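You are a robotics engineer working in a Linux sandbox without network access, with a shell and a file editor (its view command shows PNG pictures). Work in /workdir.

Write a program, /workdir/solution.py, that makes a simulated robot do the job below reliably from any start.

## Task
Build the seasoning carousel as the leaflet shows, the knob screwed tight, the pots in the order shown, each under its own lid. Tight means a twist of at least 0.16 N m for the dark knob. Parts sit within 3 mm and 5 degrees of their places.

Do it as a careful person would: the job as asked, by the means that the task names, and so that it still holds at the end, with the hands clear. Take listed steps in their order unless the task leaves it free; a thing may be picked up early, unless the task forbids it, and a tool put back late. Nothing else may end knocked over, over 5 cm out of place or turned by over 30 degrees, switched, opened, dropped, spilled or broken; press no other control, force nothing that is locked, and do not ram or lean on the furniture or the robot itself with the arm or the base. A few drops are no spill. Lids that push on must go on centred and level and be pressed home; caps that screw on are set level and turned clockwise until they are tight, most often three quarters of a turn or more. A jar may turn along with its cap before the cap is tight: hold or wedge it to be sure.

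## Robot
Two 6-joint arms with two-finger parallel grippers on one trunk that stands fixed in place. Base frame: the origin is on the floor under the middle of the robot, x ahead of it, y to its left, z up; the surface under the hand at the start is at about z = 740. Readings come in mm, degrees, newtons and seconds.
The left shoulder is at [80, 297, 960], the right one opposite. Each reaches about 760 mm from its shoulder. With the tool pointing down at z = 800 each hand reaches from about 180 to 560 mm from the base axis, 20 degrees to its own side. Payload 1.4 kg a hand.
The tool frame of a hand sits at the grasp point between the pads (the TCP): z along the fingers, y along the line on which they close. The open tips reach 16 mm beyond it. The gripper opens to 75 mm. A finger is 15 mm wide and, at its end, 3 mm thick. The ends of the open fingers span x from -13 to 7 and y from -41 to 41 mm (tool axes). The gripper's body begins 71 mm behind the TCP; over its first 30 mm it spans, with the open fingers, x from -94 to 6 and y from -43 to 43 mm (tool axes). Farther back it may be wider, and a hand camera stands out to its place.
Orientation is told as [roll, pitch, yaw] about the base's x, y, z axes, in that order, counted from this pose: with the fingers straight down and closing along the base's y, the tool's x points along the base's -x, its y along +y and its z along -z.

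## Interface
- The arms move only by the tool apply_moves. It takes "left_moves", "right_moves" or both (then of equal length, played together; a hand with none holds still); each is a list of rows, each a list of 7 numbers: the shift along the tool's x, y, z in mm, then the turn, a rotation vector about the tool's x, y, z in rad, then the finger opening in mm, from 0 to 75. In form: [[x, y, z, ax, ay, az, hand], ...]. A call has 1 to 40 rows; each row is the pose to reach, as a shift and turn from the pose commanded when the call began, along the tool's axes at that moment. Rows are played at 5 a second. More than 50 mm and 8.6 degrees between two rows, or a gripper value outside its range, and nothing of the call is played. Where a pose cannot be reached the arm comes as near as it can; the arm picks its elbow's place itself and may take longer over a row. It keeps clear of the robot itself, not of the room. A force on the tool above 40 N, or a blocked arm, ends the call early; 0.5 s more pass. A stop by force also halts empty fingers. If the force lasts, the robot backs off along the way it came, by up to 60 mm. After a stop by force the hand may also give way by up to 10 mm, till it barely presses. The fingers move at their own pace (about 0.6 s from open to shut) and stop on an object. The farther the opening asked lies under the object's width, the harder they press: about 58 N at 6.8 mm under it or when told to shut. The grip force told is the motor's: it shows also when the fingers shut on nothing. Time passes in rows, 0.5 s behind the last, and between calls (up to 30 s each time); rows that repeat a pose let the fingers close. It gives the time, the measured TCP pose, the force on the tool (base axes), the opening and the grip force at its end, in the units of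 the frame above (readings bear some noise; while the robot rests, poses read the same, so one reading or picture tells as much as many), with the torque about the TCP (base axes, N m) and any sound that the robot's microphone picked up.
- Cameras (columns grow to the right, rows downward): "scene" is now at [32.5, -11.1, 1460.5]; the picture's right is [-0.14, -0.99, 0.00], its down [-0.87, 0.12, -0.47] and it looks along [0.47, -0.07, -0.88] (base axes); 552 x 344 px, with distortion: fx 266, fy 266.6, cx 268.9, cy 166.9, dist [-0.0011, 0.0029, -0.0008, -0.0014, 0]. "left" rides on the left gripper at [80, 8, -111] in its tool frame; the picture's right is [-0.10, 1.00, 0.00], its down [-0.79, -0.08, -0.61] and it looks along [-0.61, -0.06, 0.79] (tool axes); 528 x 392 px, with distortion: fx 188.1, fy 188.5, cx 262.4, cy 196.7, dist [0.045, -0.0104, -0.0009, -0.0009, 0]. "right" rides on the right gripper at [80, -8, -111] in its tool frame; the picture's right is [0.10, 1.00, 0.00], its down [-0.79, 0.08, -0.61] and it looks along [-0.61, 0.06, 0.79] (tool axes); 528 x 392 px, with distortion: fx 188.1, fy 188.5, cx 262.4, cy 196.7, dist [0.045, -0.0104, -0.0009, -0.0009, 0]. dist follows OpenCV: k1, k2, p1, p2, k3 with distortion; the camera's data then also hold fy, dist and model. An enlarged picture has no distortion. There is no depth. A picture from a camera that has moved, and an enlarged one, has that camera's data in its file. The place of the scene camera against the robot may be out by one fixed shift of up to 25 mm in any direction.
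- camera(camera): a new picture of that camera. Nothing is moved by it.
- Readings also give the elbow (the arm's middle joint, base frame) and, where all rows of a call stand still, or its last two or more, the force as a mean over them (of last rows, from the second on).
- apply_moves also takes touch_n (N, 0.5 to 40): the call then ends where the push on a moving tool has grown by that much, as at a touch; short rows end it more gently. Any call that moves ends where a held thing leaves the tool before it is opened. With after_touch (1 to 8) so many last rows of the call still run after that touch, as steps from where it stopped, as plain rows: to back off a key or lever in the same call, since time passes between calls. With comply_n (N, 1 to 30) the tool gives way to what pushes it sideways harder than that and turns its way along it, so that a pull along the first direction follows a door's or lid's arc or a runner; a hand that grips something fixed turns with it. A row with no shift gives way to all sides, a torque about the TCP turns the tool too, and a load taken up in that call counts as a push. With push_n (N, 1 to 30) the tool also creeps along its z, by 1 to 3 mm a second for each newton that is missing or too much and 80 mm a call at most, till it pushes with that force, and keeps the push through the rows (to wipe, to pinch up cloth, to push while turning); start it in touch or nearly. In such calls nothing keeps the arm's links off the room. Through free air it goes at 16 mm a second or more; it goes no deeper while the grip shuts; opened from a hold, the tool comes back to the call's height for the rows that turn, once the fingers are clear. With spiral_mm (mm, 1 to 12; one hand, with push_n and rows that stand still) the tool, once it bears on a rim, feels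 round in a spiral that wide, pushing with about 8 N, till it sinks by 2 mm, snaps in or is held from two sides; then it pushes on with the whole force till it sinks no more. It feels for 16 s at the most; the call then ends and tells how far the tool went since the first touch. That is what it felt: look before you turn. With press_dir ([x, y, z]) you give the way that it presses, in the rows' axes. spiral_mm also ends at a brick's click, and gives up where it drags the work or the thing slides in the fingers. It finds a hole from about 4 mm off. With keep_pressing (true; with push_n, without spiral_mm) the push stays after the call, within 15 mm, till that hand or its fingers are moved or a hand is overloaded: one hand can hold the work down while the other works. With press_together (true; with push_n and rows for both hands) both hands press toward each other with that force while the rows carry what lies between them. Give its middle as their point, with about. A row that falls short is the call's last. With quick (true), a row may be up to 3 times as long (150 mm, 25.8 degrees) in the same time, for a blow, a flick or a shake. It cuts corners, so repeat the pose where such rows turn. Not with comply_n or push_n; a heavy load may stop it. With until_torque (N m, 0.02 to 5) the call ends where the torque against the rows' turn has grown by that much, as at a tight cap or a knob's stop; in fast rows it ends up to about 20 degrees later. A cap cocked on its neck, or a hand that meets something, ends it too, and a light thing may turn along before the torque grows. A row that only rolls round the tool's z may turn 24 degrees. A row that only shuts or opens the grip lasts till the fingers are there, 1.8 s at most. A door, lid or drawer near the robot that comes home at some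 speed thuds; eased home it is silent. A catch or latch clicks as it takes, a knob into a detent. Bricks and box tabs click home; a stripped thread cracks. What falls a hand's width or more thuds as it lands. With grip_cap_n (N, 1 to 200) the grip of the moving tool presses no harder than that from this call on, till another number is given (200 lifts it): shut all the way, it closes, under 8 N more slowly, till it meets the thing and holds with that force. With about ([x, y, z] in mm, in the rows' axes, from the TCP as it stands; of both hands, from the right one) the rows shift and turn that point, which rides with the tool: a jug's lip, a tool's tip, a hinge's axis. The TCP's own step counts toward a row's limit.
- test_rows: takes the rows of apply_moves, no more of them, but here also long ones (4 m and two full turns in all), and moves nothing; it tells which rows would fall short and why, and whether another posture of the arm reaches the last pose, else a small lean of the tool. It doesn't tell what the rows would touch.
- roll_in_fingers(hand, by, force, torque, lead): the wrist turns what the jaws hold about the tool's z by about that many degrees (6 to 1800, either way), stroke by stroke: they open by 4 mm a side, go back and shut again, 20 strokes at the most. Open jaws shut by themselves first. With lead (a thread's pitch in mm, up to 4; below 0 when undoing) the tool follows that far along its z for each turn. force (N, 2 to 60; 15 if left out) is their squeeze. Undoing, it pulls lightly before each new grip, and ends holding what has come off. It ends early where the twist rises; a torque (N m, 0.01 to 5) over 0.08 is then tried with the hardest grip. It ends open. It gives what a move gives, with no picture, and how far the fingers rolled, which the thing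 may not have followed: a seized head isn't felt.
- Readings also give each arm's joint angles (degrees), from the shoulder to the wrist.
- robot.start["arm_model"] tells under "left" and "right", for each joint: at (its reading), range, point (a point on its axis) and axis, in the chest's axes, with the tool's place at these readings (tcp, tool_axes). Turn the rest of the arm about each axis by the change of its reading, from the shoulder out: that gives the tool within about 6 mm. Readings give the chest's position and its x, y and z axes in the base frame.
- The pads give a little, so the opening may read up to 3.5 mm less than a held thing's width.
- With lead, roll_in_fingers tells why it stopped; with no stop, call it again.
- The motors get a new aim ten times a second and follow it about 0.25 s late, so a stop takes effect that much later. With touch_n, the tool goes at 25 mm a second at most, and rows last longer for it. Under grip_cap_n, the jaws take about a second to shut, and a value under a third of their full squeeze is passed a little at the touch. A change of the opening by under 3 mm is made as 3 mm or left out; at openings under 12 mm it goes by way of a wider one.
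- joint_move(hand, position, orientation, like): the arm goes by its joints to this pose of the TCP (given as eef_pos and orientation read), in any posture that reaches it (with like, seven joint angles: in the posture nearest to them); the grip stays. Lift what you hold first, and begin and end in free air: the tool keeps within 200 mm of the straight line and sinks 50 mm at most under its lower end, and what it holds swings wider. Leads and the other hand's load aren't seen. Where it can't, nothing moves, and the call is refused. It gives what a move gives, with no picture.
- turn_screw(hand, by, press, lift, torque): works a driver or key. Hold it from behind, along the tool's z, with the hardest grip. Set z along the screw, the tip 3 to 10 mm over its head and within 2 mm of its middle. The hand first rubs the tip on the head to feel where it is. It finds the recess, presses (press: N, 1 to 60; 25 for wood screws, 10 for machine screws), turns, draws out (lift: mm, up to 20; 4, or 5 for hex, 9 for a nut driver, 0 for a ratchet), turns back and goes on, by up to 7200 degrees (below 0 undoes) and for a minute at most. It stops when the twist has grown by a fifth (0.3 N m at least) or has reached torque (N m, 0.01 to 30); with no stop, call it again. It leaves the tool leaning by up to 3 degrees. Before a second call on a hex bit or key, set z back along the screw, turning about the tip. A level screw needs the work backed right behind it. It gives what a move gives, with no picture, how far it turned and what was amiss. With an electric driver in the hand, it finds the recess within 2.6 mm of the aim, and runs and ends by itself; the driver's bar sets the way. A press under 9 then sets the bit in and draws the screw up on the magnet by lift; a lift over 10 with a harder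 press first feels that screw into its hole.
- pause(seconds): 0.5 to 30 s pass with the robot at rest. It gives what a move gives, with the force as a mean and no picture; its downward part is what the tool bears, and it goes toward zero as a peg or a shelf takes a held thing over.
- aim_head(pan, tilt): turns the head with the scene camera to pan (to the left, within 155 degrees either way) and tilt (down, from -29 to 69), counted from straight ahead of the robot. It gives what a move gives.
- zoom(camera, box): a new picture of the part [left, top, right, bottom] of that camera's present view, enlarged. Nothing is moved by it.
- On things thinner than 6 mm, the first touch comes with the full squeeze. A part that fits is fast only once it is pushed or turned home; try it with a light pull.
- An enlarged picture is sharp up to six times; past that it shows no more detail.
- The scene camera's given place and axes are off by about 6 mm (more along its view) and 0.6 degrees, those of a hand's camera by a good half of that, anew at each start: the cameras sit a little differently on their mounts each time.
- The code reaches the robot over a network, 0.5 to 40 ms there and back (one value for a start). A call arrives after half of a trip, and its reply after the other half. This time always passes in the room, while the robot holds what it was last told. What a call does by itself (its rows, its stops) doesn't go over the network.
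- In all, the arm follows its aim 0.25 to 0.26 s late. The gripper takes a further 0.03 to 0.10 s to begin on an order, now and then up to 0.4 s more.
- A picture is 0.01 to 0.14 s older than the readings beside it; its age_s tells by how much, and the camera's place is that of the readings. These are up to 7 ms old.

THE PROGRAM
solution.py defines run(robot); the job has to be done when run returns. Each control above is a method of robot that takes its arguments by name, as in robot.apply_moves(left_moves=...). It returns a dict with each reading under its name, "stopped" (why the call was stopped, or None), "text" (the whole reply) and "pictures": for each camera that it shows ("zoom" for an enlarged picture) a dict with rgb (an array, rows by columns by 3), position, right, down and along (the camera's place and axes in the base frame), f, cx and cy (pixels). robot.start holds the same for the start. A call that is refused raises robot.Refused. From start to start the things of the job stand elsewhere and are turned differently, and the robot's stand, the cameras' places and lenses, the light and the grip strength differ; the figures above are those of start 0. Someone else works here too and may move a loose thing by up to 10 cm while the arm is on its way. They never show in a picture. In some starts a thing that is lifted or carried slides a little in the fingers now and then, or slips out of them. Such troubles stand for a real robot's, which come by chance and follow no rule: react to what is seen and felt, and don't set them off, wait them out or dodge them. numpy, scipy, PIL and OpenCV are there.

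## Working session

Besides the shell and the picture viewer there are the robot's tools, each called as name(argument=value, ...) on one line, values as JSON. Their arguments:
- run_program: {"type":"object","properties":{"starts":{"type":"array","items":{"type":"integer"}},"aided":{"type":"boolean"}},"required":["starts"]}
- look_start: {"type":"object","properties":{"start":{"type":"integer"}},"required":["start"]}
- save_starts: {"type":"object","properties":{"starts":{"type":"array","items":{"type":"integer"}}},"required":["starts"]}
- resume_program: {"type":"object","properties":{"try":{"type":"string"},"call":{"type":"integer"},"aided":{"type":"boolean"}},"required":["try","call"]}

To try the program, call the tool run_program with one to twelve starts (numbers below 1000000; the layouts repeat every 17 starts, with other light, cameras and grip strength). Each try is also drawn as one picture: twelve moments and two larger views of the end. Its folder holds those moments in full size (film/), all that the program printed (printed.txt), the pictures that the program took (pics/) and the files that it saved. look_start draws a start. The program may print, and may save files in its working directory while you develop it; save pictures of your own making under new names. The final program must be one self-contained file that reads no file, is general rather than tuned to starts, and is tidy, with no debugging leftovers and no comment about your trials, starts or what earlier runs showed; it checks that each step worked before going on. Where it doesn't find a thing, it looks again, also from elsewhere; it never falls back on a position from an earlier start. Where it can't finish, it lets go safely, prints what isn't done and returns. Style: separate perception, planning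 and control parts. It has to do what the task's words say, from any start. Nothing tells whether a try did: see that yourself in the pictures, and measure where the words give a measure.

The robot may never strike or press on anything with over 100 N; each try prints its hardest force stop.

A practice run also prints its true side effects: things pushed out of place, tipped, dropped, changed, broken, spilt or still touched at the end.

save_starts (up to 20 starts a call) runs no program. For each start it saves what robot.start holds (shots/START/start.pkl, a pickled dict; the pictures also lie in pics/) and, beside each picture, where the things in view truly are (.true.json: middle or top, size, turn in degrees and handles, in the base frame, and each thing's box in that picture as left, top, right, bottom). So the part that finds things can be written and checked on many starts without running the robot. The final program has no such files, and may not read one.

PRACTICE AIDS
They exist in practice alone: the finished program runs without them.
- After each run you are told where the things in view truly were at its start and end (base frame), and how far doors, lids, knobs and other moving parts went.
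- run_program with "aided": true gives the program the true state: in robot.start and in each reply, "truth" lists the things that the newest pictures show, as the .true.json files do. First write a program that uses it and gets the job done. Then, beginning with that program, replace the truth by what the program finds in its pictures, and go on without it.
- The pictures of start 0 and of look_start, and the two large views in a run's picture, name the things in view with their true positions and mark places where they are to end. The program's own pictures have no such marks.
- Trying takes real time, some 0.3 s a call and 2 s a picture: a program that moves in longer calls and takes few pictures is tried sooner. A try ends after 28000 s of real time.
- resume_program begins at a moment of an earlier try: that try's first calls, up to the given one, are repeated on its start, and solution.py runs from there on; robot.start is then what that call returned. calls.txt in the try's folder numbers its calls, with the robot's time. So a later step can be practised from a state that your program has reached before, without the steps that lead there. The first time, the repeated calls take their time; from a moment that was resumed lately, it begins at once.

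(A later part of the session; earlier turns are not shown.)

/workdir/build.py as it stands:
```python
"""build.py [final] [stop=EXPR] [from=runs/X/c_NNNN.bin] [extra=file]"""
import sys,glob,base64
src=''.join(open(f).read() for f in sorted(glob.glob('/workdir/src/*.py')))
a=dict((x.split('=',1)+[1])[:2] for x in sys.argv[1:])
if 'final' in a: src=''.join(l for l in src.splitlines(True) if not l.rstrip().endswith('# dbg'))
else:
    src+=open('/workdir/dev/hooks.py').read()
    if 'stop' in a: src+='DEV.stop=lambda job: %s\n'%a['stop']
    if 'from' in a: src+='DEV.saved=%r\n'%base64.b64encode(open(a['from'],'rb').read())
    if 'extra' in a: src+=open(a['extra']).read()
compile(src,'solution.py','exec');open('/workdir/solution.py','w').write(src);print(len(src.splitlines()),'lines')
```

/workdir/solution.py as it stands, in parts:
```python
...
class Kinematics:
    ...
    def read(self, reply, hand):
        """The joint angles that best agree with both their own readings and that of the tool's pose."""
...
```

```bash
cd /workdir; cat src/f_control.py
```

```text
# =====================================================================================
# Control: the arms and the head
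# =====================================================================================

class Trouble(Exception):
    """A step didn't go as planned."""


class DeadEnd(Trouble):
    """Trying again wouldn't help."""


class Friction:
    """How far each joint's command must lead its reading: a bias, and a dead band on either side of it.

    Both depend on the weight that the joint bears; what is left over is learnt from move to move.
    """

    STIFFNESS = np.array([80, 80, 80, 10, 10, 10])
    BIAS = np.radians([0, -0.18, -0.04, 0, 0, 0])
    BAND, BAND_BY_WEIGHT = np.radians([[0.22, 0.2, 0.3, 0.45, 0.48, 0.36], [0, 0.078, 0.04, 0.15, 0, 0]])
    SCATTER, TOOL_SCATTER = np.radians([0.06, 0.12, 0.12, 0.18, 0.12, 0.12]), 0.9

    def __init__(self, model):
        self.model, self.state = model, np.c_[self.BIAS, np.zeros(6)]
        self.covariance = np.tile(np.diag(np.radians([0.2, 0.1]) ** 2), (6, 1, 1))

    def lead(self, joints, sides):
        bias = self.state[:, 0] - self.model.torques(joints, 0) / self.STIFFNESS
        return bias + sides * (self.state[:, 1] + self.BAND + self.BAND_BY_WEIGHT * np.abs(self.model.torques(joints)))

    def sides(self, joints, lead):
        """Where in its dead band each joint rests, from -1 to 1."""
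        middle = self.lead(joints, 0)
        return np.clip((lead - middle) / (self.lead(joints, 1) - middle), -1, 1)

    def doubt(self, bias, band=0.0):
        self.covariance += np.diag([bias ** 2, band ** 2])

    def learn(self, joints, lead, sides, moved):
        surprise = np.clip(lead - self.lead(joints, sides), -0.6 * DEG, 0.6 * DEG)
        by_shift = np.linalg.pinv(self.model.kinematics.jacobian(joints))[:, :3]
        scatter = self.SCATTER ** 2 + ((self.TOOL_SCATTER * by_shift) ** 2).sum(axis=1)
        for k in np.flatnonzero(moved):
            row = np.array([1.0, sides[k]])
            gain = self.covariance[k] @ row / (row @ self.covariance[k] @ row + scatter[k])
            self.state[k] += gain * surprise[k]
            self.covariance[k] -= np.outer(gain, row @ self.covariance[k])
        self.state[:, 1] = np.maximum(self.state[:, 1], -0.4 * self.BAND)


class Arm:
    """One arm: keeps track of its commanded pose, and makes up for its joints' friction."""

    STILL, RATE, ROW_TIME = 0.05 * DEG, 55 * DEG, 0.2
    SUBSETS = np.array(list(itertools.product((0.0, 1.0), repeat=6)))

    def __init__(self, robot, hand):
        start = robot.start
        self.robot, self.hand, self.side = robot, hand, 1 if hand == "left" else -1
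        chest = pose(start["chest position"], np.transpose(start["chest axes"]))
        self.kinematics = Kinematics(start["arm_model"][hand], chest)
        self.model = ArmModel(self.kinematics)
        self.friction = Friction(self.model)
        self.command = read_pose(start, hand)
        self.told_mount = inverse(self.command) @ camera_pose(start["pictures"][hand])
        self.sighted, self.sightings = start, 1
        self.tool = Body(self.command)
        self.camera = Body(self.told_mount, self.tool)
        self.grip, self.held, self.parked = 75.0, None, False
        self.park_pose = pose([100, 526 * self.side, 1000], leaning(80 * DEG * self.side, 0))
        self._take(start)

    def _take(self, reply):
        self.reply, self.opening = reply, reply[f"{self.hand}_grip_width"]
        self._locate(self.kinematics.read(reply, self.hand))

    def _locate(self, joints):
        self.joints = joints
        self.model.arrive(self.joints)
        self.tool.local = self.model.tool(self.joints)

    @property
    def lead(self):
        return self.kinematics.solve(self.command) - self.joints

    @property
    def sides(self):
        return self.friction.sides(self.joints, self.lead)

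    @property
    def holds(self):
        return self.held is not None and self.opening > HANDLING[self.held.kind].width - 5.5

    def resting(self, share=0.0):
        """The command at which the joints stay where they are, with only a share of their present push."""
        return self.kinematics.forward(self.joints + self.friction.lead(self.joints, share * self.sides))

    def set_command(self, told):
        """Goes by the joints, with the elbow up, to a pose as the robot reads it."""
        like = np.array(self.reply[f"{self.hand}_joint angles"])
        like[self.kinematics.used] = self.kinematics.solve(told) / DEG
        self._take(self.robot.joint_move(hand=self.hand, position=told[:3, 3].tolist(),
                                         orientation=orientation_of(told), like=like.tolist()))
        self.command = told

    def rest(self):
        self._take(self.robot.pause(seconds=0.7))

    def play(self, poses, **options):
        """Plays commanded poses as rows; tells why the robot stopped them, if it did."""
        rows, before = [], self.command
        for target in poses:
            step = twist_between(before, target)
            count = int(max(np.linalg.norm(step[:3]) / 48, np.linalg.norm(step[3:]) / (8.2 * DEG))) + 1
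            rows += [blend(before, target, (k + 1) / count) for k in range(count)]
            before = target
        for first in range(0, len(rows), 40):
            moves = [[*twist_between(self.command, row).tolist(), self.grip] for row in rows[first:first + 40]]
            self._take(self.robot.apply_moves(**{f"{self.hand}_moves": moves}, **options))
            self.command = rows[first + len(moves) - 1]
            stopped = self.reply["stopped"]
            if stopped or "out of reach" in self.reply["text"]:
                note("stopped", stopped, self.reply["text"][:300])  # dbg
                self.command = read_pose(self.reply, self.hand)
                self.set_command(self.resting())
            if stopped:
                return stopped
        return None

    def _commands(self, path, speed):
        """Commanded poses that take the joints along a path with a soft start and end, and the joints' last ways.

        An elbow that is nearly straight is moved slowly and given time to come to rest.
        """
        path = np.vstack([self.joints, path])
        wanting = np.maximum(self.kinematics.LEAST_BEND - self.kinematics.bend(path[1:]), 0)
        path[1:, 1:4] += np.outer(wanting, (-0.5, 1.0, -0.5))
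        tools = self.kinematics.forward(path)
        shifts = np.linalg.norm(np.diff(tools[:, :3, 3], axis=0), axis=1)
        turns = np.linalg.norm(np.diff(tools[:, :3, :3], axis=0), axis=(1, 2)) / np.sqrt(2)
        swings, bends = np.abs(np.diff(path, axis=0)), self.kinematics.bend(path)
        elbow_rates = np.maximum(np.minimum(bends[1:], bends[:-1]) - 10 * DEG, 8 * DEG)
        times = np.max([shifts / speed, turns * 300 / speed, swings.max(axis=1) / self.RATE,
                        swings[:, 2] / elbow_rates], axis=0)
        along = np.r_[0, np.cumsum(times / self.ROW_TIME + 1e-9)]
        rows = np.arange(1, int(along[-1] + 2.7) + 1)
        pace = np.cumsum(np.minimum(np.minimum(rows, rows[::-1]) / 3, 1))
        steps = np.stack([np.interp(pace / pace[-1] * along[-1], along, column) for column in path.T], axis=1)
        sides, anchor, ways = self.sides, self.joints, []
        idle = np.ptp(path, axis=0) < self.STILL
        for joints in steps:
            moving = (np.abs(joints - anchor) > 0.2 * self.STILL) & ~idle
            sides, anchor = np.where(moving, np.sign(joints - anchor), sides), np.where(moving, joints, anchor)
            ways.append(sides)
        commands = np.where(idle, self.joints + self.lead, steps + self.friction.lead(steps, np.array(ways)))
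        commands = np.clip(commands, *(self.kinematics.limits + (0.3 * DEG, -0.3 * DEG)).T)
        waits = 4 if bends[-1] < 40 * DEG else 1
        return self.kinematics.forward(np.vstack([commands] + [commands[-1]] * waits)), sides, idle

    def follow(self, path, speed, free=True):
        """Takes the joints along a path at a speed in mm/s; in free air, learns their friction from it."""
        before, self.parked = self.joints, False
        was = self.kinematics.solve(self.command)  # dbg
        poses, sides, idle = self._commands(path, speed)
        stopped = self.play(poses)
        if stopped:
            raise Trouble(f"the {self.hand} arm was stopped ({stopped})")
        if free and np.linalg.norm(self.offset(self.model.tool(np.atleast_2d(path)[-1]), PAD_MIDDLE)) > 40:
            self.set_command(self.resting())
            raise Trouble(f"the {self.hand} arm was held up on its way")
        travel = min(np.linalg.norm(self.joints - before), 1)
        self.friction.doubt((0.03 + 0.15 * travel) * DEG, (0.005 + 0.04 * travel) * DEG)
        if free and np.allclose(self.command, poses[-1]):
            self.friction.learn(self.joints, self.lead, sides, ~idle)
        record(self.hand, self.held and self.held.kind, free, before, was, self.kinematics.solve(poses), np.atleast_2d(path)[-1], self.joints, sides, idle, self.model.torques(self.joints))  # dbg
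        note("follow", self.hand, len(poses), "miss", (np.atleast_2d(path)[-1] - self.joints) / DEG, "sides", sides, "lead", self.lead / DEG, "F", self.reply[self.hand + "_force"], level=2)  # dbg

    def travel(self, tools, speed=None, free=True):
        self.follow(self.model.joints(tools)[0], speed or (150 if self.held else 210), free)

    def slide(self, goal, speed=60, free=True):
        self.travel(straight(self.tool.pose, goal), speed, free)

    def park(self, things):
        if not self.parked:
            self.travel(route(self, self.park_pose, things, 25, 30))
            self.parked = True

    def twist(self, point):
        """The torque, in N m, with which the hand turns clockwise about the plumb line through a point."""
        lever = (self.tool.position - point) / 1000
        return (self.reply[f"{self.hand}_torque"] + np.cross(lever, self.reply[f"{self.hand}_force"]))[2]

    def aim(self, goal, point):
        """A short move toward a pose, by those joints that bring a point of the tool most surely to its place."""
        effect = self.kinematics.jacobian(self.joints, point) / np.c_[[0.5, 0.5, 1.5, 0.6 * DEG, 0.6 * DEG, 2 * DEG]]
        wanted, sides = self.model.joints(goal)[0] - self.joints, self.sides
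        steps = np.linalg.pinv(effect * self.SUBSETS[:, None, :], 1e-4) @ (effect @ wanted)
        scatter = np.radians(0.06 + 0.07 * np.abs(np.sign(steps) - sides)) * self.SUBSETS
        costs = (((wanted - steps) @ effect.T) ** 2).sum(axis=1) + (scatter ** 2 @ (effect ** 2).sum(axis=0))
        steps = steps[np.where(np.abs(steps - wanted).max(axis=1) < 3 * DEG, costs, np.inf).argmin()]
        if np.abs(steps).max() > self.STILL:
            self.follow(self.joints + steps, 60)

    def offset(self, goal, point):
        """How far a point of the tool is from where it would be at a pose."""
        return apply(self.tool.pose, point) - apply(goal, point)

    def settle(self, goal, point, tolerance, tries=3):
        for _ in range(tries):
            if np.linalg.norm(self.offset(goal, point) * (1, 1, 0.6)) < tolerance:
                break
            self.aim(goal, point)

    def set_grip(self, opening, relax=False, **options):
        """Moves the fingers; with relax, the arm first stops pressing on what it touches."""
        if relax:
            self.play([self.resting(0.6)])
        self.grip = float(np.clip(opening, 0, 75))
        self.play([self.command] * (5 if self.kinematics.bend(self.joints) < 40 * DEG else 2), **options)

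    def hold(self, part):
        self.held, self.model.load = part, HANDLING[part.kind].mass if part else 0.0
        self.friction.doubt(0.1 * DEG)

    def cover(self, view, margin):
        """Marks the arm's pixels in a view."""
        pieces = hand_pieces(self.hand, self.opening)
        own = view.camera is self.camera
        for piece in pieces[:-2] if own else pieces:
            view.cover(apply(self.tool.pose, piece), margin)
        joints = self.model.skeleton(self.joints)
        for k in () if own else range(1, 5):
            view.cover(joints[k:k + 2], 50 + margin)

    def view(self, box=None):
        """A picture of the hand's camera, or of a part of its field."""
        if box is None:
            picture = self.robot.camera(camera=self.hand)["pictures"][self.hand]
        else:
            picture = self.robot.zoom(camera=self.hand, box=box)["pictures"]["zoom"]
        if self.sighted is not self.reply:
            self.sighted, self.sightings = self.reply, self.sightings + 1
            mount = inverse(self.kinematics.forward(self.joints)) @ camera_pose(picture)
            self.told_mount = blend(self.told_mount, mount, 1 / self.sightings)
        self._locate(self.kinematics.solve(camera_pose(picture) @ inverse(self.told_mount)))
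        return View(picture, self.camera)


class Head:
    """The scene camera."""

    FOCAL = 1000.0
    STRIPS = ((0.31, 1.08), (-0.03, 0.95), (-0.37, 0.54))

    def __init__(self, robot, pan, tilt):
        self.robot = robot
        robot.aim_head(pan=pan, tilt=tilt)
        picture = robot.camera(camera="scene")["pictures"]["scene"]
        self.camera = Body(camera_pose(picture))
        self.whole = View(picture, self.camera)

    def _zoom(self, middle, focal):
        size = np.array([self.whole.width, self.whole.height], float)
        half = size / 2 * min(self.whole.focal[0] / focal, 1)
        middle = np.clip(middle, half, size - half)
        return self.robot.zoom(camera="scene", box=np.r_[middle - half, middle + half].tolist())["pictures"]["zoom"]

    def panorama(self):
        """The table and the leaflet, put together from enlarged pictures."""
        focal, (cx, cy) = self.whole.focal[0], self.whole.centre
        width, tiles = self.whole.width * focal / self.FOCAL, []
        for down, half in self.STRIPS:
            left, right = max(cx - half * focal, 0), min(cx + half * focal, self.whole.width)
            for column in np.linspace(left + width / 2, right - width / 2, int(np.ceil((right - left) / width))):
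                tiles.append(self._zoom((column, cy + down * focal), self.FOCAL))
        return View(stitch(tiles), self.camera)

    def close_up(self, point, radius):
        distance = np.linalg.norm(point - self.camera.position)
        focal = min(0.5 * self.whole.height * distance / radius, 6 * self.whole.focal[0])
        return View(self._zoom(self.whole.pixels(point), focal), self.camera)
```

```bash
cd /workdir; sed -n 1,290p src/g_job.py
```

```text
class Eyes:
    """Keeps what is known of the room, and of the hands' true places, up to date with the cameras."""

    LOOKOUTS = (((400, 150, 930), -24, 10), ((430, 400, 900), -15, 25), ((520, 0, 900), -8, 30))
    SEARCH = (((330, 120, 900), -20, 0), ((380, 420, 900), 10, 10), ((600, 400, 900), 5, 35), ((620, 170, 900), -35, 35))
    HEAD_AIMS = ((0, 55), (6, 52), (-6, 57))
    FINGER_BOX = [176, 140, 352, 270]
    HEAD_SPREAD = np.array([13, 13, 18, 0.012, 0.012, 0.012])

    def __init__(self, robot, arms, world):
        self.robot, self.arms, self.world = robot, arms, world
        self.head = self.order = None

    def first_survey(self):
        """Finds the things and reads the leaflet; if the base or the leaflet doesn't show, turns the head and tries again."""
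        for pan, tilt in self.HEAD_AIMS:
            self.world.clear()
            self.head = Head(self.robot, pan, tilt)
            view = self.head.panorama()
            self.world.find_missing(view, self.HEAD_SPREAD, 30.0)
            self.order = read_leaflet(view)
            note("survey, missing", [body.name for body in self.world.missing], self.order)  # dbg
            show(view, self.world.things, "survey")  # dbg
            dump(DEV.job, None, [view], {})  # dbg
            if self.order and self.world.base.local is not None:
                return
        raise Trouble("the base or the leaflet isn't to be seen")

    def survey(self, seated):
        """Parks the arms, checks the loose things and some seated ones, and looks for what is missing."""
        world = self.world
        for arm in self.arms:
            arm.park(world.things)
        view = self.head.panorama()
        dump(DEV.job, None, [view], {})  # dbg
        world.verify(view, self.HEAD_SPREAD / 100, seated)
        lost = [body.name for body in world.missing]  # dbg
        world.find_missing(view, self.HEAD_SPREAD / 100)
        note("survey, lost", lost, "missing", [body.name for body in world.missing])  # dbg
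        show(view, world.things, "survey")  # dbg

    def _visit(self, arm, lookout):
        (x, y, z), azimuth, lean = lookout
        goal = pose((x, y * arm.side, z), leaning(azimuth * arm.side * DEG, lean * DEG))
        arm.travel(route(arm, goal, self.world.things, 30, 40))
        arm.rest()

    def calibrate(self, arm):
        """Learns where a hand and its camera truly are, from a few looks over the table."""
        mounted = False
        for lookout in self.LOOKOUTS:
            self._visit(arm, lookout)
            mounted = mounted or calibrate_mount(arm.view(self.FINGER_BOX), arm.tool, arm.opening)
            self.look(arm, {})
        arm.park(self.world.things)

    def search(self, wanted):
        """Looks for missing parts from elsewhere, with the hands' cameras."""
        for arm in self.arms:
            for lookout in self.SEARCH:
                if any(part.local is not None for part in wanted):
                    break
                self._visit(arm, lookout)
                fit = self.look(arm, {})
                if fit:
                    self.world.find_missing(fit.views[0], np.zeros(6))
            arm.park(self.world.things)

    def _fit(self, arm, loose, from_head):
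        views, things = [arm.view()], self.world.things
        arm.cover(views[0], 2)
        if from_head is not None:
            views.append(self.head.close_up(from_head.position, from_head.shape.radius + 25))
            arm.cover(views[1], 5)
            loose = {**loose, self.head.camera: self.HEAD_SPREAD / 200}
        spread = arm.model.spread(arm.joints)
        doubt = np.sqrt(np.diag(spread)[3:].max())
        dump(DEV.job, arm, views, loose)  # dbg
        before = {body: body.pose for body in [arm.tool, *loose]}  # dbg
        if doubt > 0.7 * DEG:
            fixed = [body for body in things if body is not arm.held]
            arm.tool.local = search_turn(views[0], fixed, min(3 * doubt, 10 * DEG)) @ arm.tool.local
        platter = self.world.platter
        if platter in loose and platter.parent is self.world.base:
            search_spin(views[:1], platter, things)
        fit = fit_with_search(lambda: Fit(views, things, {arm.tool: spread, **loose}, reaches=(12, 9, 6, 4, 3, 2, 2)),
                              things, arm.held or from_head)
        note("look %.2f %d" % (fit.agreement(), sum(fit.support.values())), *["| %s %.2f %s" % (body.name, fit.agreement(body) if body.kind else fit.surprise(body), twist_between(before[body], body.pose) / np.r_[1, 1, 1, DEG, DEG, DEG]) for body in before if body is not self.head.camera and body.kind != "base"])  # dbg
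        for view in views:  # dbg
            show(view, things, "look")  # dbg
        return fit

    def look(self, arm, loose, from_head=None):
        """Sets a hand's pose and those of some loose things right by the hand's camera; gives the fit, if it is good.

        A picture that is far from what was expected may have caught the arm before it was at rest, and is taken again.
        """
        before = {body: body.local for body in [self.head.camera, *loose]}
        for attempt in range(3):
            if attempt == 2:
                arm.model.loosen()
            fit = self._fit(arm, loose, from_head)
            moved = [None] + [body for body in fit.samples if body.parent is None]
            agreement = max(fit.agreement(*(other for other in fit.samples if body not in other.lineage()))
                            for body in moved)
            if agreement > 0.55 and (attempt or fit.surprise(arm.tool) < 4):
                arm.model.learn(arm.joints, arm.tool.pose, fit.spread(arm.tool))
                return fit
            for body, local in before.items():
                body.local = local
            arm.rest()
        return None


def grip_spread(part, scale):
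    """The covariance of a held part's pose: it can slide and swing between the pads."""
    lever = np.block([[np.eye(3), np.cross(np.eye(3), apply(inverse(part.local), PAD_MIDDLE))], [np.zeros((3, 3)), np.eye(3)]])
    own = lever @ np.kron(np.eye(2), part.local[:3, :3].T)
    swing = 0.0 if part.shape.sphere else DEG
    spread = own @ np.diag(np.square([2, 0.4, 2, 0.6 * swing, 2.5 * swing, 0.6 * swing])) @ own.T
    spread[5, 5] += (2 * swing) ** 2
    return spread * scale ** 2


def support_spreads(seat):
    """The things under a seat, and how far they may be from where they are thought to be."""
    return {body: [0.3, 0.3, 0.2, 0.1 * DEG, 0.1 * DEG, 2 * DEG * (body.kind in ("cage", "platter"))]
            for body in seat.lineage()[1:]}


class Hands:
    """Takes parts up, sets them on their seats and screws the knob down, checking each by sight and touch."""

    TIGHT = 0.25  # N m beyond the joints' friction
    SCREW_GRIP = 36.0  # N; the pads slip on the knob at about 0.35 N m

    def __init__(self, arms, world, eyes):
        self.arms, self.world, self.eyes = arms, world, eyes
        self.doubted, self.grip_doubt = set(), 1.0

    def approach(self, arm, goal):
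        for other in self.arms:
            if other is not arm:
                other.park(self.world.things)
        arm.travel(route(arm, goal, self.world.things, 15, 30 if arm.held else 18))

    def watch(self, arm, loose, needed, from_head=None):
        """Looks with a hand's camera, and makes sure that a thing on the table still is where it was."""
        fit = self.eyes.look(arm, loose, from_head)
        if not fit:
            raise Trouble(f"the {arm.hand} camera doesn't show what it should")
        stack = self.world.stack(needed)
        note("watch", needed.name, "%.2f" % fit.agreement(*stack), level=2)  # dbg
        shows = sum(fit.samples.get(body, 0) for body in stack) >= 10
        if shows and fit.agreement(*stack) < 0.35 - 0.2 * (needed in self.doubted):
            self.doubted.add(needed)
            raise Trouble(f"the {needed.name} isn't where it was")
        return fit

    def check_place(self, arm, part):
        """Looks at a loose part under the hand, and makes sure that neither it nor a thing near it was moved."""
        fit = self.watch(arm, {part: resting_spread(part.pose, 1.5)}, part, None if part.shape.sphere else part)
        for body in fit.samples:
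            near = np.linalg.norm(body.position - part.position) < body.shape.radius + 150
            if near and body.parent is None and body not in self.doubted \
                    and fit.samples[body] > 12 and fit.agreement(*self.world.stack(body)) < 0.2:
                self.doubted.add(body)
                raise Trouble(f"the {body.name} isn't where it was")

    def pick(self, move):
        arm, part, handling = move.arm, move.part, HANDLING[move.part.kind]

        def grasp(height):
            pinched = UP * (handling.tip + 6)
            return shifted(grasp_poses(part.kind, apply(part.pose, pinched) - pinched, move.pick), UP * height)

        def look_at_part():
            self.check_place(arm, part)
            joints, slack = arm.model.joints(grasp(0))
            if slack < 0 or arm.kinematics.bend(joints) < least_bend:
                raise Trouble(f"the {part.name} lies farther out than it seemed")
        least_bend = min(arm.kinematics.bend(arm.model.joints(grasp(0))[0]) - 4 * DEG, 22 * DEG)
        over, opening = part.shape.height - handling.tip, opening_for(part.kind, move.pick)
        arm.grip = opening
        self.approach(arm, grasp(over + 22))
        for height in (over + 6, over / 2):
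            look_at_part()
            arm.aim(grasp(height), PAD_MIDDLE)
            arm.settle(grasp(height), PAD_MIDDLE, 2.5)
        for _ in range(3):
            arm.aim(grasp(0), PAD_MIDDLE)
            arm.settle(grasp(0), PAD_MIDDLE, 1.5)
            note("grasp off", arm.offset(grasp(0), PAD_MIDDLE))  # dbg
            before = arm.tool.pose
            arm.set_grip(handling.width - 9, grip_cap_n=200)
            note("width", arm.opening, arm.reply[arm.hand + "_finger_force"], arm.offset(grasp(0), PAD_MIDDLE))  # dbg
            if abs(arm.opening + 1.5 - handling.width) < 3.5 and np.linalg.norm(arm.offset(grasp(0), PAD_MIDDLE)) < 9:
                break
            arm.set_grip(opening, relax=True)
            look_at_part()
        else:
            raise Trouble(f"the fingers missed the {part.name}")
        part.attach(arm.tool)
        axis = part.local[:3, 2]
        middle = part.local[:3, 3] + axis * ((PAD_MIDDLE - part.local[:3, 3]) @ axis)
        part.local = turned(shifted(part.local, (0, -middle[1], 0)), np.cross(axis, axis * (1, 0, 1)), middle * (1, 0, 1))
        arm.hold(part)
        self.grip_doubt = max(np.linalg.norm(arm.offset(before, PAD_MIDDLE)) / 2.5, 1.0)
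        self.doubted.clear()

    def align(self, move):
        """Brings a held part over its seat, looking and correcting on the way down; tells whether it got there."""
        arm, part, seat, handling = move.arm, move.part, move.seat, HANDLING[move.part.kind]
        tolerance = handling.tolerance if seat.parent else 4.0

        def goal(height):
            return shifted(entering_pose(part, seat, move.put), UP * (entry_height(seat) + height))
        height = 36 if part.shape.radius > 30 and seat.parent else 24
        self.approach(arm, goal(height))
        for turn in range(6):
            if not arm.holds:
                raise Trouble(f"the {part.name} slipped out")
            loose = {part: grip_spread(part, 0.5 if turn else self.grip_doubt), **support_spreads(seat)}
            self.watch(arm, loose, seat.lineage()[-1], part if seat.parent and not part.shape.sphere else None)
            point = apply(part.local, UP * part.shape.sphere)
            offset = arm.offset(goal(height), point)
            note("align", height, offset, "tilt %.1f" % (tilt_of(part.pose) / DEG))  # dbg
            askew = 0.0 if part.shape.sphere else tilt_of(inverse(goal(height) @ part.local) @ part.pose)
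            if height <= 6 and np.linalg.norm(offset[:2]) < tolerance + 0.15 * turn and askew < (2.5 + 0.5 * turn) * DEG:
                break
            height = 13 if height > 13 and np.linalg.norm(offset[:2]) > 4 else 5
            arm.aim(goal(height), point)
            arm.settle(goal(height), point, tolerance, 2)
            if height == 5 and tolerance > 1.2:
                break
        return np.linalg.norm(arm.offset(goal(height), point)[:2]) < tolerance + 2

    def lower(self, move):
        """Lets a held part straight down, in steps short enough to meet a rim gently; tells whether it went in."""
        arm, part, seat = move.arm, move.part, move.seat
        point = apply(part.local, UP * part.shape.sphere)
        if release_height(part.kind, seat):
            goal = shifted(placing_pose(part, seat, move.put), UP * release_height(part.kind, seat))
            arm.aim(goal, point)
            arm.settle(goal, point, 1.8)
            note("release at", arm.offset(goal, point))  # dbg
            return np.linalg.norm(arm.offset(goal, point)[:2]) < 4

        def height(tool):
            return apply(tool, point)[2] - part.shape.sphere - seat.position[2]
        level, end = arm.tool.pose, -2.0
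        if dips(seat):
            level = placing_pose(part, seat, move.put)
            dipped = shifted(entering_pose(part, seat, move.put), UP * (entry_height(seat) - 4.5))
            forward = np.cross(dipped[:3, 1], UP)
            arm.slide(dipped, 30, free=False)
            note("dipped", arm.offset(dipped, point), arm.reply[arm.hand + "_force"])  # dbg
            arm.slide(shifted(dipped, forward * (SHORT["lid"] + 2.5) - UP * 2), 20, free=False)
            note("forward", part.position - seat.position, arm.reply[arm.hand + "_force"])  # dbg
        for stop in [*np.arange(entry_height(seat) - 7, end + 4, -18), end]:
            arm.slide(shifted(level, UP * (stop - height(level))), free=False)
            reached = height(arm.tool.pose)
            note("lower to %.1f: %.1f" % (stop, reached), (part.position - seat.position)[:2], arm.reply[arm.hand + "_force"])  # dbg
            if reached > max(stop, 0) + 4:
                return not seat.parent or reached < entry_height(seat) - 8
        return True

    def release(self, arm, part):
        """Opens the fingers and lifts them off a part."""
        arm.set_grip(HANDLING[part.kind].width + 2 * FINGER_ROOM - 4, relax=True)
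        arm.hold(None)
        if part.parent is arm.tool:
            part.attach(None)
        arm.slide(shifted(arm.tool.pose, UP * (part.shape.height - HANDLING[part.kind].tip + 15)), 100)

    def check_seat(self, move):
        """Looks whether a part sits on its seat; one that doesn't stays loose where it is."""
        arm, part, seat = move.arm, move.part, move.seat
        part.local = upright(seat.position, yaw_of(part.pose))
        if not seat.parent:
            self.eyes.look(arm, {part: resting_spread(part.pose, 2.5)})
            return
        part.attach(seat.parent)
        if part.shape.sphere:
            return
        fit = self.eyes.look(arm, {part: [2, 2, 3, 3 * DEG, 3 * DEG, 3 * DEG], **support_spreads(seat)}, part)
        offset = part.position - seat.position
        note("seated", part.name, offset, "tilt %.1f" % (tilt_of(part.pose) / DEG))  # dbg
```

```bash
cd /workdir; sed -n 291,520p src/g_job.py; cat dev/hooks.py dev/few.py
```

```text
        if not fit or fit.agreement(part) < 0.4:
            raise Trouble(f"the {part.name} doesn't show on its seat")
        if np.linalg.norm(offset * (0.7, 0.7, 1)) > 3 or tilt_of(part.pose) > 5 * DEG:
            part.attach(None)
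            raise Trouble(f"the {part.name} isn't home")
        part.local = seat.local @ upright((0, 0, 0), yaw_of(part.local))

    def put(self, move):
        for _ in range(4):
            if self.align(move) and self.lower(move):
                break
        else:
            raise Trouble(f"the {move.part.name} doesn't go in")
        self.release(move.arm, move.part)
        self.check_seat(move)

    def stroke(self, arm, knob, sweep, grip):
        """Turns the hand about the knob with a grip, and back open; gives the twist, infinite if the pads rolled off."""
        width, grasps = HANDLING["knob"].width, grasp_poses("knob", knob.position, sweep)
        arm.settle(grasps[0], PAD_MIDDLE, 1.5)
        arm.set_grip(width - 9, grip_cap_n=grip)
        if abs(arm.opening - width) > 3:
            raise Trouble("the fingers missed the knob")
        twist = np.inf
        with contextlib.suppress(Trouble):
            arm.travel(grasps, 200, free=False)
            if np.linalg.norm(arm.offset(grasps[-1], PAD_MIDDLE)[:2]) < 7:
                twist = arm.twist(knob.position)
        note("stroke", len(sweep), grip, "twist %.2f" % twist, "z %.1f" % (knob.local[2, 3] - 66.8), arm.offset(grasps[-1], PAD_MIDDLE), arm.opening, arm.reply[arm.hand + "_finger_force"], "lead5 %.1f" % (arm.lead[5] / DEG))  # dbg
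        arm.set_grip(width + 14, relax=True)
        arm.travel(grasps[(sweep * arm.tool.pose[:3, :3]).sum(axis=(1, 2)).argmax()::-1], 240)
        return twist

    def tighten(self, arm, knob, sweep):
        """Runs the knob down with long strokes; once it is stiff, short ones tighten it and measure the twist.

        What the first strokes feel, while the knob still runs free, is the arm's own friction.
        """
        loose, short = {knob: [0, 0, 1.2, 0, 0, 0]}, sweep[:6]
        arm.grip = HANDLING["knob"].width + 14
        self.approach(arm, shifted(grasp_poses("knob", knob.position, sweep[0]), UP * 35))
        self.watch(arm, loose, self.world.base)
        felt, firm, stiff, grip = [], 0, False, self.SCREW_GRIP
        for count in range(int(10 * 360 / (5 * len(sweep) - 5)) + 25):
            if count % 4 == 3:
                self.watch(arm, {**loose, **support_spreads(knob)}, self.world.base)
            felt.append(self.stroke(arm, knob, short if stiff else sweep, grip))
            twist = felt[-1] - min(np.median(felt[:8]), 0.15)
            firm = firm + 1 if stiff and self.TIGHT < twist < np.inf else 0
            if firm == 2:
                break
            if stiff and 0.5 * self.TIGHT < twist <= self.TIGHT:
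                grip = min(grip + 8, 60)
            stiff = twist > 0.45 * self.TIGHT
        self.release(arm, knob)
        self.eyes.look(arm, loose, knob)
        note("knob z %.1f" % (knob.local[2, 3] - 66.8), firm)  # dbg
        if firm < 2 or knob.local[2, 3] > SEAT_HEIGHTS["knob"] + 3:
            raise Trouble("the knob doesn't screw home")


# =====================================================================================
# The job
# =====================================================================================

class Job:
    """Works through the leaflet's steps, and takes up again those that didn't hold."""

    SETBACKS = 12

    def __init__(self, robot):
        self.robot, self.world = robot, World()
        self.arms = [Arm(robot, hand) for hand in HANDS]
        self.eyes = Eyes(robot, self.arms, self.world)
        self.hands = Hands(self.arms, self.world, self.eyes)
        self.move, self.unchecked, self.tight = None, [], False

    def steps(self):
        """The leaflet's steps, each as a list of groups of like parts; the far pots come first."""
        world, order = self.world, self.eyes.order or dict.fromkeys(HUES, 0.0)
        colours = sorted(order, key=lambda colour: -np.cos(order[colour]))
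        return [[[world.bush]], [[world.cage]], [world.balls], [[world.platter]], [[world.knob]],
                [[world.pots[colour]] for colour in colours], [[world.lids[colour]] for colour in colours]]

    def seats(self, part):
        """The free seats that a part may take."""
        world = self.world
        if part.kind == "ball":
            seats = [seat_on(world.cage, "ball", hole) for hole in HOLES]
            return [seat for seat in seats
                    if not any(ball.parent and np.allclose(ball.local[:2, 3], seat.local[:2, 3], atol=5) for ball in world.balls)]
        if part.kind == "pot":
            placed = [pot for pot in world.pots.values() if pot.parent is world.platter]
            turn = -yaw_of(world.platter.pose)
            if placed:
                turn = np.arctan2(placed[0].local[1, 3], placed[0].local[0, 3]) - self.eyes.order[placed[0].colour]
            direction = rotation(UP * (self.eyes.order[part.colour] + turn))[:2, 0]
            return [seat_on(world.platter, "pot", POCKETS[(POCKETS @ direction).argmax()])]
        return [seat_on(world.pots[part.colour] if part.kind == "lid" else world.base, part.kind)]

    def seek(self, parts):
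        """Looks for missing parts with the hands and with the head in turn, till one of them shows."""
        for look_again in (lambda: self.eyes.search(parts), self.inspect) * 2:
            look_again()
            if any(part.local is not None for part in parts):
                return
        raise DeadEnd(f"the {parts[0].name} isn't to be seen")

    def bring(self, parts):
        """Makes the next move that brings one of some like parts to its seat."""
        found = [part for part in parts if part.local is not None]
        if not found:
            self.seek(parts)
            return
        world, planner, move = self.world, Planner(self.arms, self.world), None
        if world.platter in parts:
            move = planner.clearing([body for body in world.loose
                                     if body.kind in ("knob", "pot", "lid") and body not in self.unchecked])
        move = move or planner.next_move(found, self.seats(found[0]))
        if move is None:
            raise DeadEnd(f"the {found[0].name} is out of reach")
        note("MOVE", move.part.name, move.arm.hand, "cost %.1f" % move.cost, describe(move.pick), describe(move.put), move.part.position, "->", move.seat.position)  # dbg
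        self.move = move
        self.hands.pick(move)
        self.unchecked.append(move.part)
        self.hands.put(move)

    def screw(self):
        plan = Planner(self.arms, self.world).stroke(self.world.knob)
        if plan is None:
            raise DeadEnd("the knob is out of reach")
        arm, sweep = plan
        note("SCREW", arm.hand, describe(sweep[0]), describe(sweep[-1]))  # dbg
        self.hands.tighten(arm, self.world.knob, sweep)
        self.tight = True

    def inspect(self):
        """Surveys the table, with the parts that were set down since the last time and the tops of the pots."""
        world = self.world
        lids = [lid for lid in world.lids.values() if lid in world.things]
        tops = lids + [pot for pot in world.pots.values()
                       if pot.parent and all(np.linalg.norm((lid.position - pot.position)[:2]) > 20 for lid in lids)]
        self.eyes.survey({*self.unchecked, *tops})
        self.unchecked = []

    def advance(self):
        """Does the next thing that is still to do; tells whether there was one."""
        for step in self.steps():
            for group in step:
                parts = [part for part in group if part.parent is None]
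                if parts:
                    self.bring(parts)
                    return True
            if any(part in self.unchecked for group in step for part in group):
                self.inspect()
                return True
            if step[0][0] is self.world.knob and not self.tight:
                self.screw()
                return True
        return False

    def free_hands(self):
        """Sets down what a hand still holds; a part that has left the hand over its seat is looked for there."""
        for arm in self.arms:
            part, move = arm.held, self.move
            if part and arm.holds:
                with contextlib.suppress(Trouble):
                    self.hands.put(Planner(self.arms, self.world).set_aside(move))
            if arm.held:
                over_seat = np.linalg.norm((part.position - move.seat.position)[:2]) < 12
                self.hands.release(arm, part)
                if over_seat:
                    with contextlib.suppress(Trouble):
                        self.hands.check_seat(move)
                else:
                    self.world.forget(part)
            if arm.grip < arm.opening - 3:
                arm.set_grip(arm.opening + 12, relax=True)

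    def prepare(self):
        for arm in self.arms:
            arm.set_command(arm.park_pose)
            arm.parked = True
        self.eyes.first_survey()
        for arm in self.arms[::-1]:
            self.eyes.calibrate(arm)

    def build(self):
        """Goes on till all is done; after too many setbacks, raises the last of them."""
        setbacks, upset = 0, False
        while True:
            try:
                if upset:
                    self.free_hands()
                    self.inspect()
                    upset = False
                checkpoint(self)  # dbg
                if not self.advance():
                    return
            except (Trouble, self.robot.Refused) as trouble:
                note("TROUBLE", trouble)  # dbg
                setbacks, upset = setbacks + 1, True
                if setbacks > self.SETBACKS or isinstance(trouble, DeadEnd):
                    raise

    def withdraw(self):
        with contextlib.suppress(Trouble, self.robot.Refused):
            self.free_hands()
        for arm in self.arms:
            with contextlib.suppress(Trouble, self.robot.Refused):
                arm.park(self.world.things)

    def undone(self):
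        parts = [part.name for step in self.steps() for group in step for part in group if part.parent is None]
        return parts + ["tightening the knob"] * (not self.tight)


def run(robot):
    job = Job(robot)
    DEV.job = job  # dbg
    try:
        job.prepare()
        job.build()
        print("The carousel is built.")
    except (Trouble, robot.Refused) as trouble:
        job.withdraw()
        print(f"Gave up: {trouble}. Not done: {', '.join(job.undone())}.")


# ---- dev hooks
import pickle, time, base64, zlib, traceback, io
np.set_printoptions(precision=2, suppress=True, linewidth=250)
class DEV: robot=None; n=0; log=None; stop=None; saved=None; calls=0; pics=0
class Counting:
    def __init__(s, robot): s._r=robot; s.start=robot.start; s.Refused=robot.Refused; s.t=robot.start.get('time_s',0)
    def __getattr__(s, n):
        f=getattr(s._r,n)
        def g(**k):
            r=f(**k); DEV.calls+=1; DEV.pics+=len(r.get('pictures') or {}); s.t=r.get('time_s',s.t)
            odd=[l for l in r.get('text','').split('\n') if n not in('camera','zoom') and not l.startswith(('left_','right_','chest','head pan','time_s','left joints allow','right joints allow','stopped','stops so far'))]
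            if odd: note('SOUND',odd)
            return r
        return g
def note(*a, level=1):
    line='%4d %6.1f '%(DEV.calls,DEV.robot.t)+' '.join(str(x) for x in a)
    DEV.log.write(('#  ' if level>1 else '')+line+'\n'); DEV.log.flush()
def record(*a):
    with open('moves.pkl','ab') as f: pickle.dump(a,f)
def describe(R): return '%d/%d'%(round(np.arctan2(R[0,1],R[1,1])/-DEG),round(np.arcsin(-R[2,0])/DEG))
def show(v, bodies, name):
    scale=1.0 if name=='survey' else 1.5
    im=(255*(v.image/255.)**.7).astype(np.uint8)[...,::-1].copy()
    im[v.covered>0,0]=np.minimum(im[v.covered>0,0].astype(int)+40,255)
    im=cv2.resize(im,None,fx=scale,fy=scale,interpolation=cv2.INTER_CUBIC)
    for b in bodies:
        P,_=visible_outline(v,b,bodies,4)
        for x,y in v.pixels(P): cv2.circle(im,(int(((x+.5)*scale-.5)*16),int(((y+.5)*scale-.5)*16)),13,(255,0,255),-1,cv2.LINE_AA,4)
    tag='%04d%s'%(DEV.calls,'' if v.camera.parent else 's')
    cv2.putText(im,tag,(5,18),0,.6,(0,255,255),2)
    cv2.imwrite('o_%s.jpg'%tag,im,[cv2.IMWRITE_JPEG_QUALITY,88])
CLASSES={}
class P(pickle.Pickler):
    def persistent_id(s,o):
        if o is DEV.robot: return 'robot'
        if isinstance(o,type) and globals().get(o.__name__) is o: return 'class:'+o.__name__
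        if isinstance(o,Shape):
            for k,v in SHAPES.items():
                if v is o: return 'shape:'+k
    def reducer_override(s,o):
        if isinstance(o,View):
            d=dict(o.__dict__);d['image']=d['image'].astype(np.uint8) if s.images and d['image'] is not None else None;d['_edges']=None
            if not s.images: d['covered']=None
            return (type(o).__new__ if False else object.__new__,(type(o),),d)
        return NotImplemented
class U(pickle.Unpickler):
    def persistent_load(s,p): return DEV.robot if p=='robot' else SHAPES[p[6:]] if p.startswith('shape:') else globals()[p[6:]]
def pack(o,images=False):
    f=io.BytesIO();p=P(f,4);p.images=images;p.dump(o);return zlib.compress(f.getvalue(),1)
def unpack(b): return U(io.BytesIO(zlib.decompress(b))).load()
def strip(job):
    for a in job.arms: a.reply={k:v for k,v in a.reply.items() if k not in('pictures','truth')}
def dump(job,arm,views,loose):
    strip(job);open('d_%04d.bin'%DEV.calls,'wb').write(pack((job,arm,views,loose),True))
def checkpoint(job):
    strip(job);open('c_%04d.bin'%DEV.calls,'wb').write(pack((job,DEV.calls)));note('checkpoint',level=2)
    if DEV.stop and DEV.stop(job): raise SystemExit
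_run=run
def run(robot):
    DEV.robot=Counting(robot);DEV.log=open('log.txt','w');t=time.process_time()
    try:
        if DEV.saved:
            job,DEV.calls=unpack(base64.b64decode(DEV.saved));DEV.job=job;job.build()
        else: _run(DEV.robot)
    except SystemExit: pass
    except Exception:
        note(traceback.format_exc());print(traceback.format_exc()[-400:])
    print('calls',DEV.calls,'pics',DEV.pics,'cpu %.0f'%(time.process_time()-t))
Job.SETBACKS=5
```

```bash
cd /workdir; cp -r src src_bak_2000; python build.py final; awk 'length>120{print FILENAME": "FNR": "length}' solution.py | wc -l; for f in src/*.py; do grep -v '# dbg$' $f | awk -v f=$f 'length>120{print f": "$0}'; done; python -m pyflakes solution.py 2>&1 | head; python - <<'E'
import ast,re,collections
s=open('solution.py').read()
t=ast.parse(s)
names=collections.Counter(re.findall(r'[A-Za-z_]\w*',s))
for n in ast.walk(t):
    if isinstance(n,(ast.FunctionDef,ast.ClassDef)) and names[n.name]<2: print('unused def',n.name)
    if isinstance(n,ast.Name) and isinstance(n.ctx,ast.Store) and names[n.id]<2: print('unused name',n.id)
    if isinstance(n,ast.Attribute) and isinstance(n.ctx,ast.Store):
        if not any(isinstance(m,ast.Attribute) and m.attr==n.attr and isinstance(m.ctx,ast.Load) for m in ast.walk(t)): print('attr never read',n.attr)
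for f in ast.walk(t):
    if isinstance(f,ast.FunctionDef):
        st={n.id for n in ast.walk(f) if isinstance(n,ast.Name) and isinstance(n.ctx,ast.Store)}|{a.arg for a in f.args.args}
        ld={n.id for n in ast.walk(f) if isinstance(n,ast.Name) and isinstance(n.ctx,ast.Load)}
        if st-ld-{'_','self'}: print(f.name,st-ld-{'_','self'})
print([f.name for f in ast.walk(t) if isinstance(f,ast.FunctionDef) and not ast.get_docstring(f) and f.end_lineno-f.lineno>8 and f.name!='__init__'])
E
cat dev/ed.py; ls runs/039_start86 | head -20
```

```text
2237 lines
15
src/c_find.py:             fit = Fit([view], self.stack(self.base), {self.base: resting_spread(self.base.pose, 1.5)}, self.things, (3, 2))
src/c_find.py:                 fit = fit_with_search(lambda: Fit([view], [body, body.parent], {body: spread}, self.things, (3, 2, 2)), self.things, body)
src/d_model.py:                                     (tool[..., :3, :] @ (-44, 0, -90, 1), 0.7 * own, 5), (tool[..., :3, 3], self.load, 5)):
src/d_model.py:             totals, count = totals + len(points) * edge_scores(view, points[some], directions[some], motions), count + len(points)
src/e_plan.py:         near = np.flatnonzero((np.abs(points[:, 0] - place[0, 3]) < reach) & (np.abs(points[:, 1] - place[1, 3]) < reach))
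src/e_plan.py:         spots = np.array([(x, y, TABLE) for x in np.arange(230 + part.shape.radius, 700, 15) for y in range(-600, 601, 15)
src/e_plan.py:     places[:, :2] = hub[:2] + unit(rays) * np.maximum(radii, np.interp(shares, (0, 1), np.minimum(radii[[0, -1]], 300)))[:, None]
src/e_plan.py:     tools = np.array([upright(place, bearing) @ blend(*ends, share) for place, bearing, share in zip(places, bearings, shares)])
src/g_job.py:     SEARCH = (((330, 120, 900), -20, 0), ((380, 420, 900), 10, 10), ((600, 400, 900), 5, 35), ((620, 170, 900), -35, 35))
src/g_job.py:         """Finds the things and reads the leaflet; if the base or the leaflet doesn't show, turns the head and tries again."""
src/g_job.py:     lever = np.block([[np.eye(3), np.cross(np.eye(3), apply(inverse(part.local), PAD_MIDDLE))], [np.zeros((3, 3)), np.eye(3)]])
src/g_job.py:         part.local = turned(shifted(part.local, (0, -middle[1], 0)), np.cross(axis, axis * (1, 0, 1)), middle * (1, 0, 1))
src/g_job.py:             if height <= 6 and np.linalg.norm(offset[:2]) < tolerance + 0.15 * turn and askew < (2.5 + 0.5 * turn) * DEG:
src/g_job.py:         """Turns the hand about the knob with a grip, and back open; gives the twist, infinite if the pads rolled off."""
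src/g_job.py:                     if not any(ball.parent and np.allclose(ball.local[:2, 3], seat.local[:2, 3], atol=5) for ball in world.balls)]
python3.13: No module named pyflakes
unused def run
attr never read looks
attr never read looks
['_rows', '_step', 'find_missing', '_put_costs', '_direct', 'learn', '_fit', 'pick']
def sub(f,a,b,n=1):
    f='/workdir/src/'+f if '/' not in f else f
    s=open(f).read(); assert s.count(a)>=1,(f,a); open(f,'w').write(s.replace(a,b) if n==0 else s.replace(a,b,n))
def cut(f,a,b,new):
    f='/workdir/src/'+f
    s=open(f).read(); i=s.index(a); j=s.index(b,i) if b else len(s); open(f,'w').write(s[:i]+new+s[j:])
c_0036.bin
c_0063.bin
c_0074.bin
c_0101.bin
c_0112.bin
c_0127.bin
c_0151.bin
c_0165.bin
c_0182.bin
c_0198.bin
c_0219.bin
c_0235.bin
c_0253.bin
c_0264.bin
c_0295.bin
c_0306.bin
c_0330.bin
c_0341.bin
c_0464.bin
c_0494.bin
```

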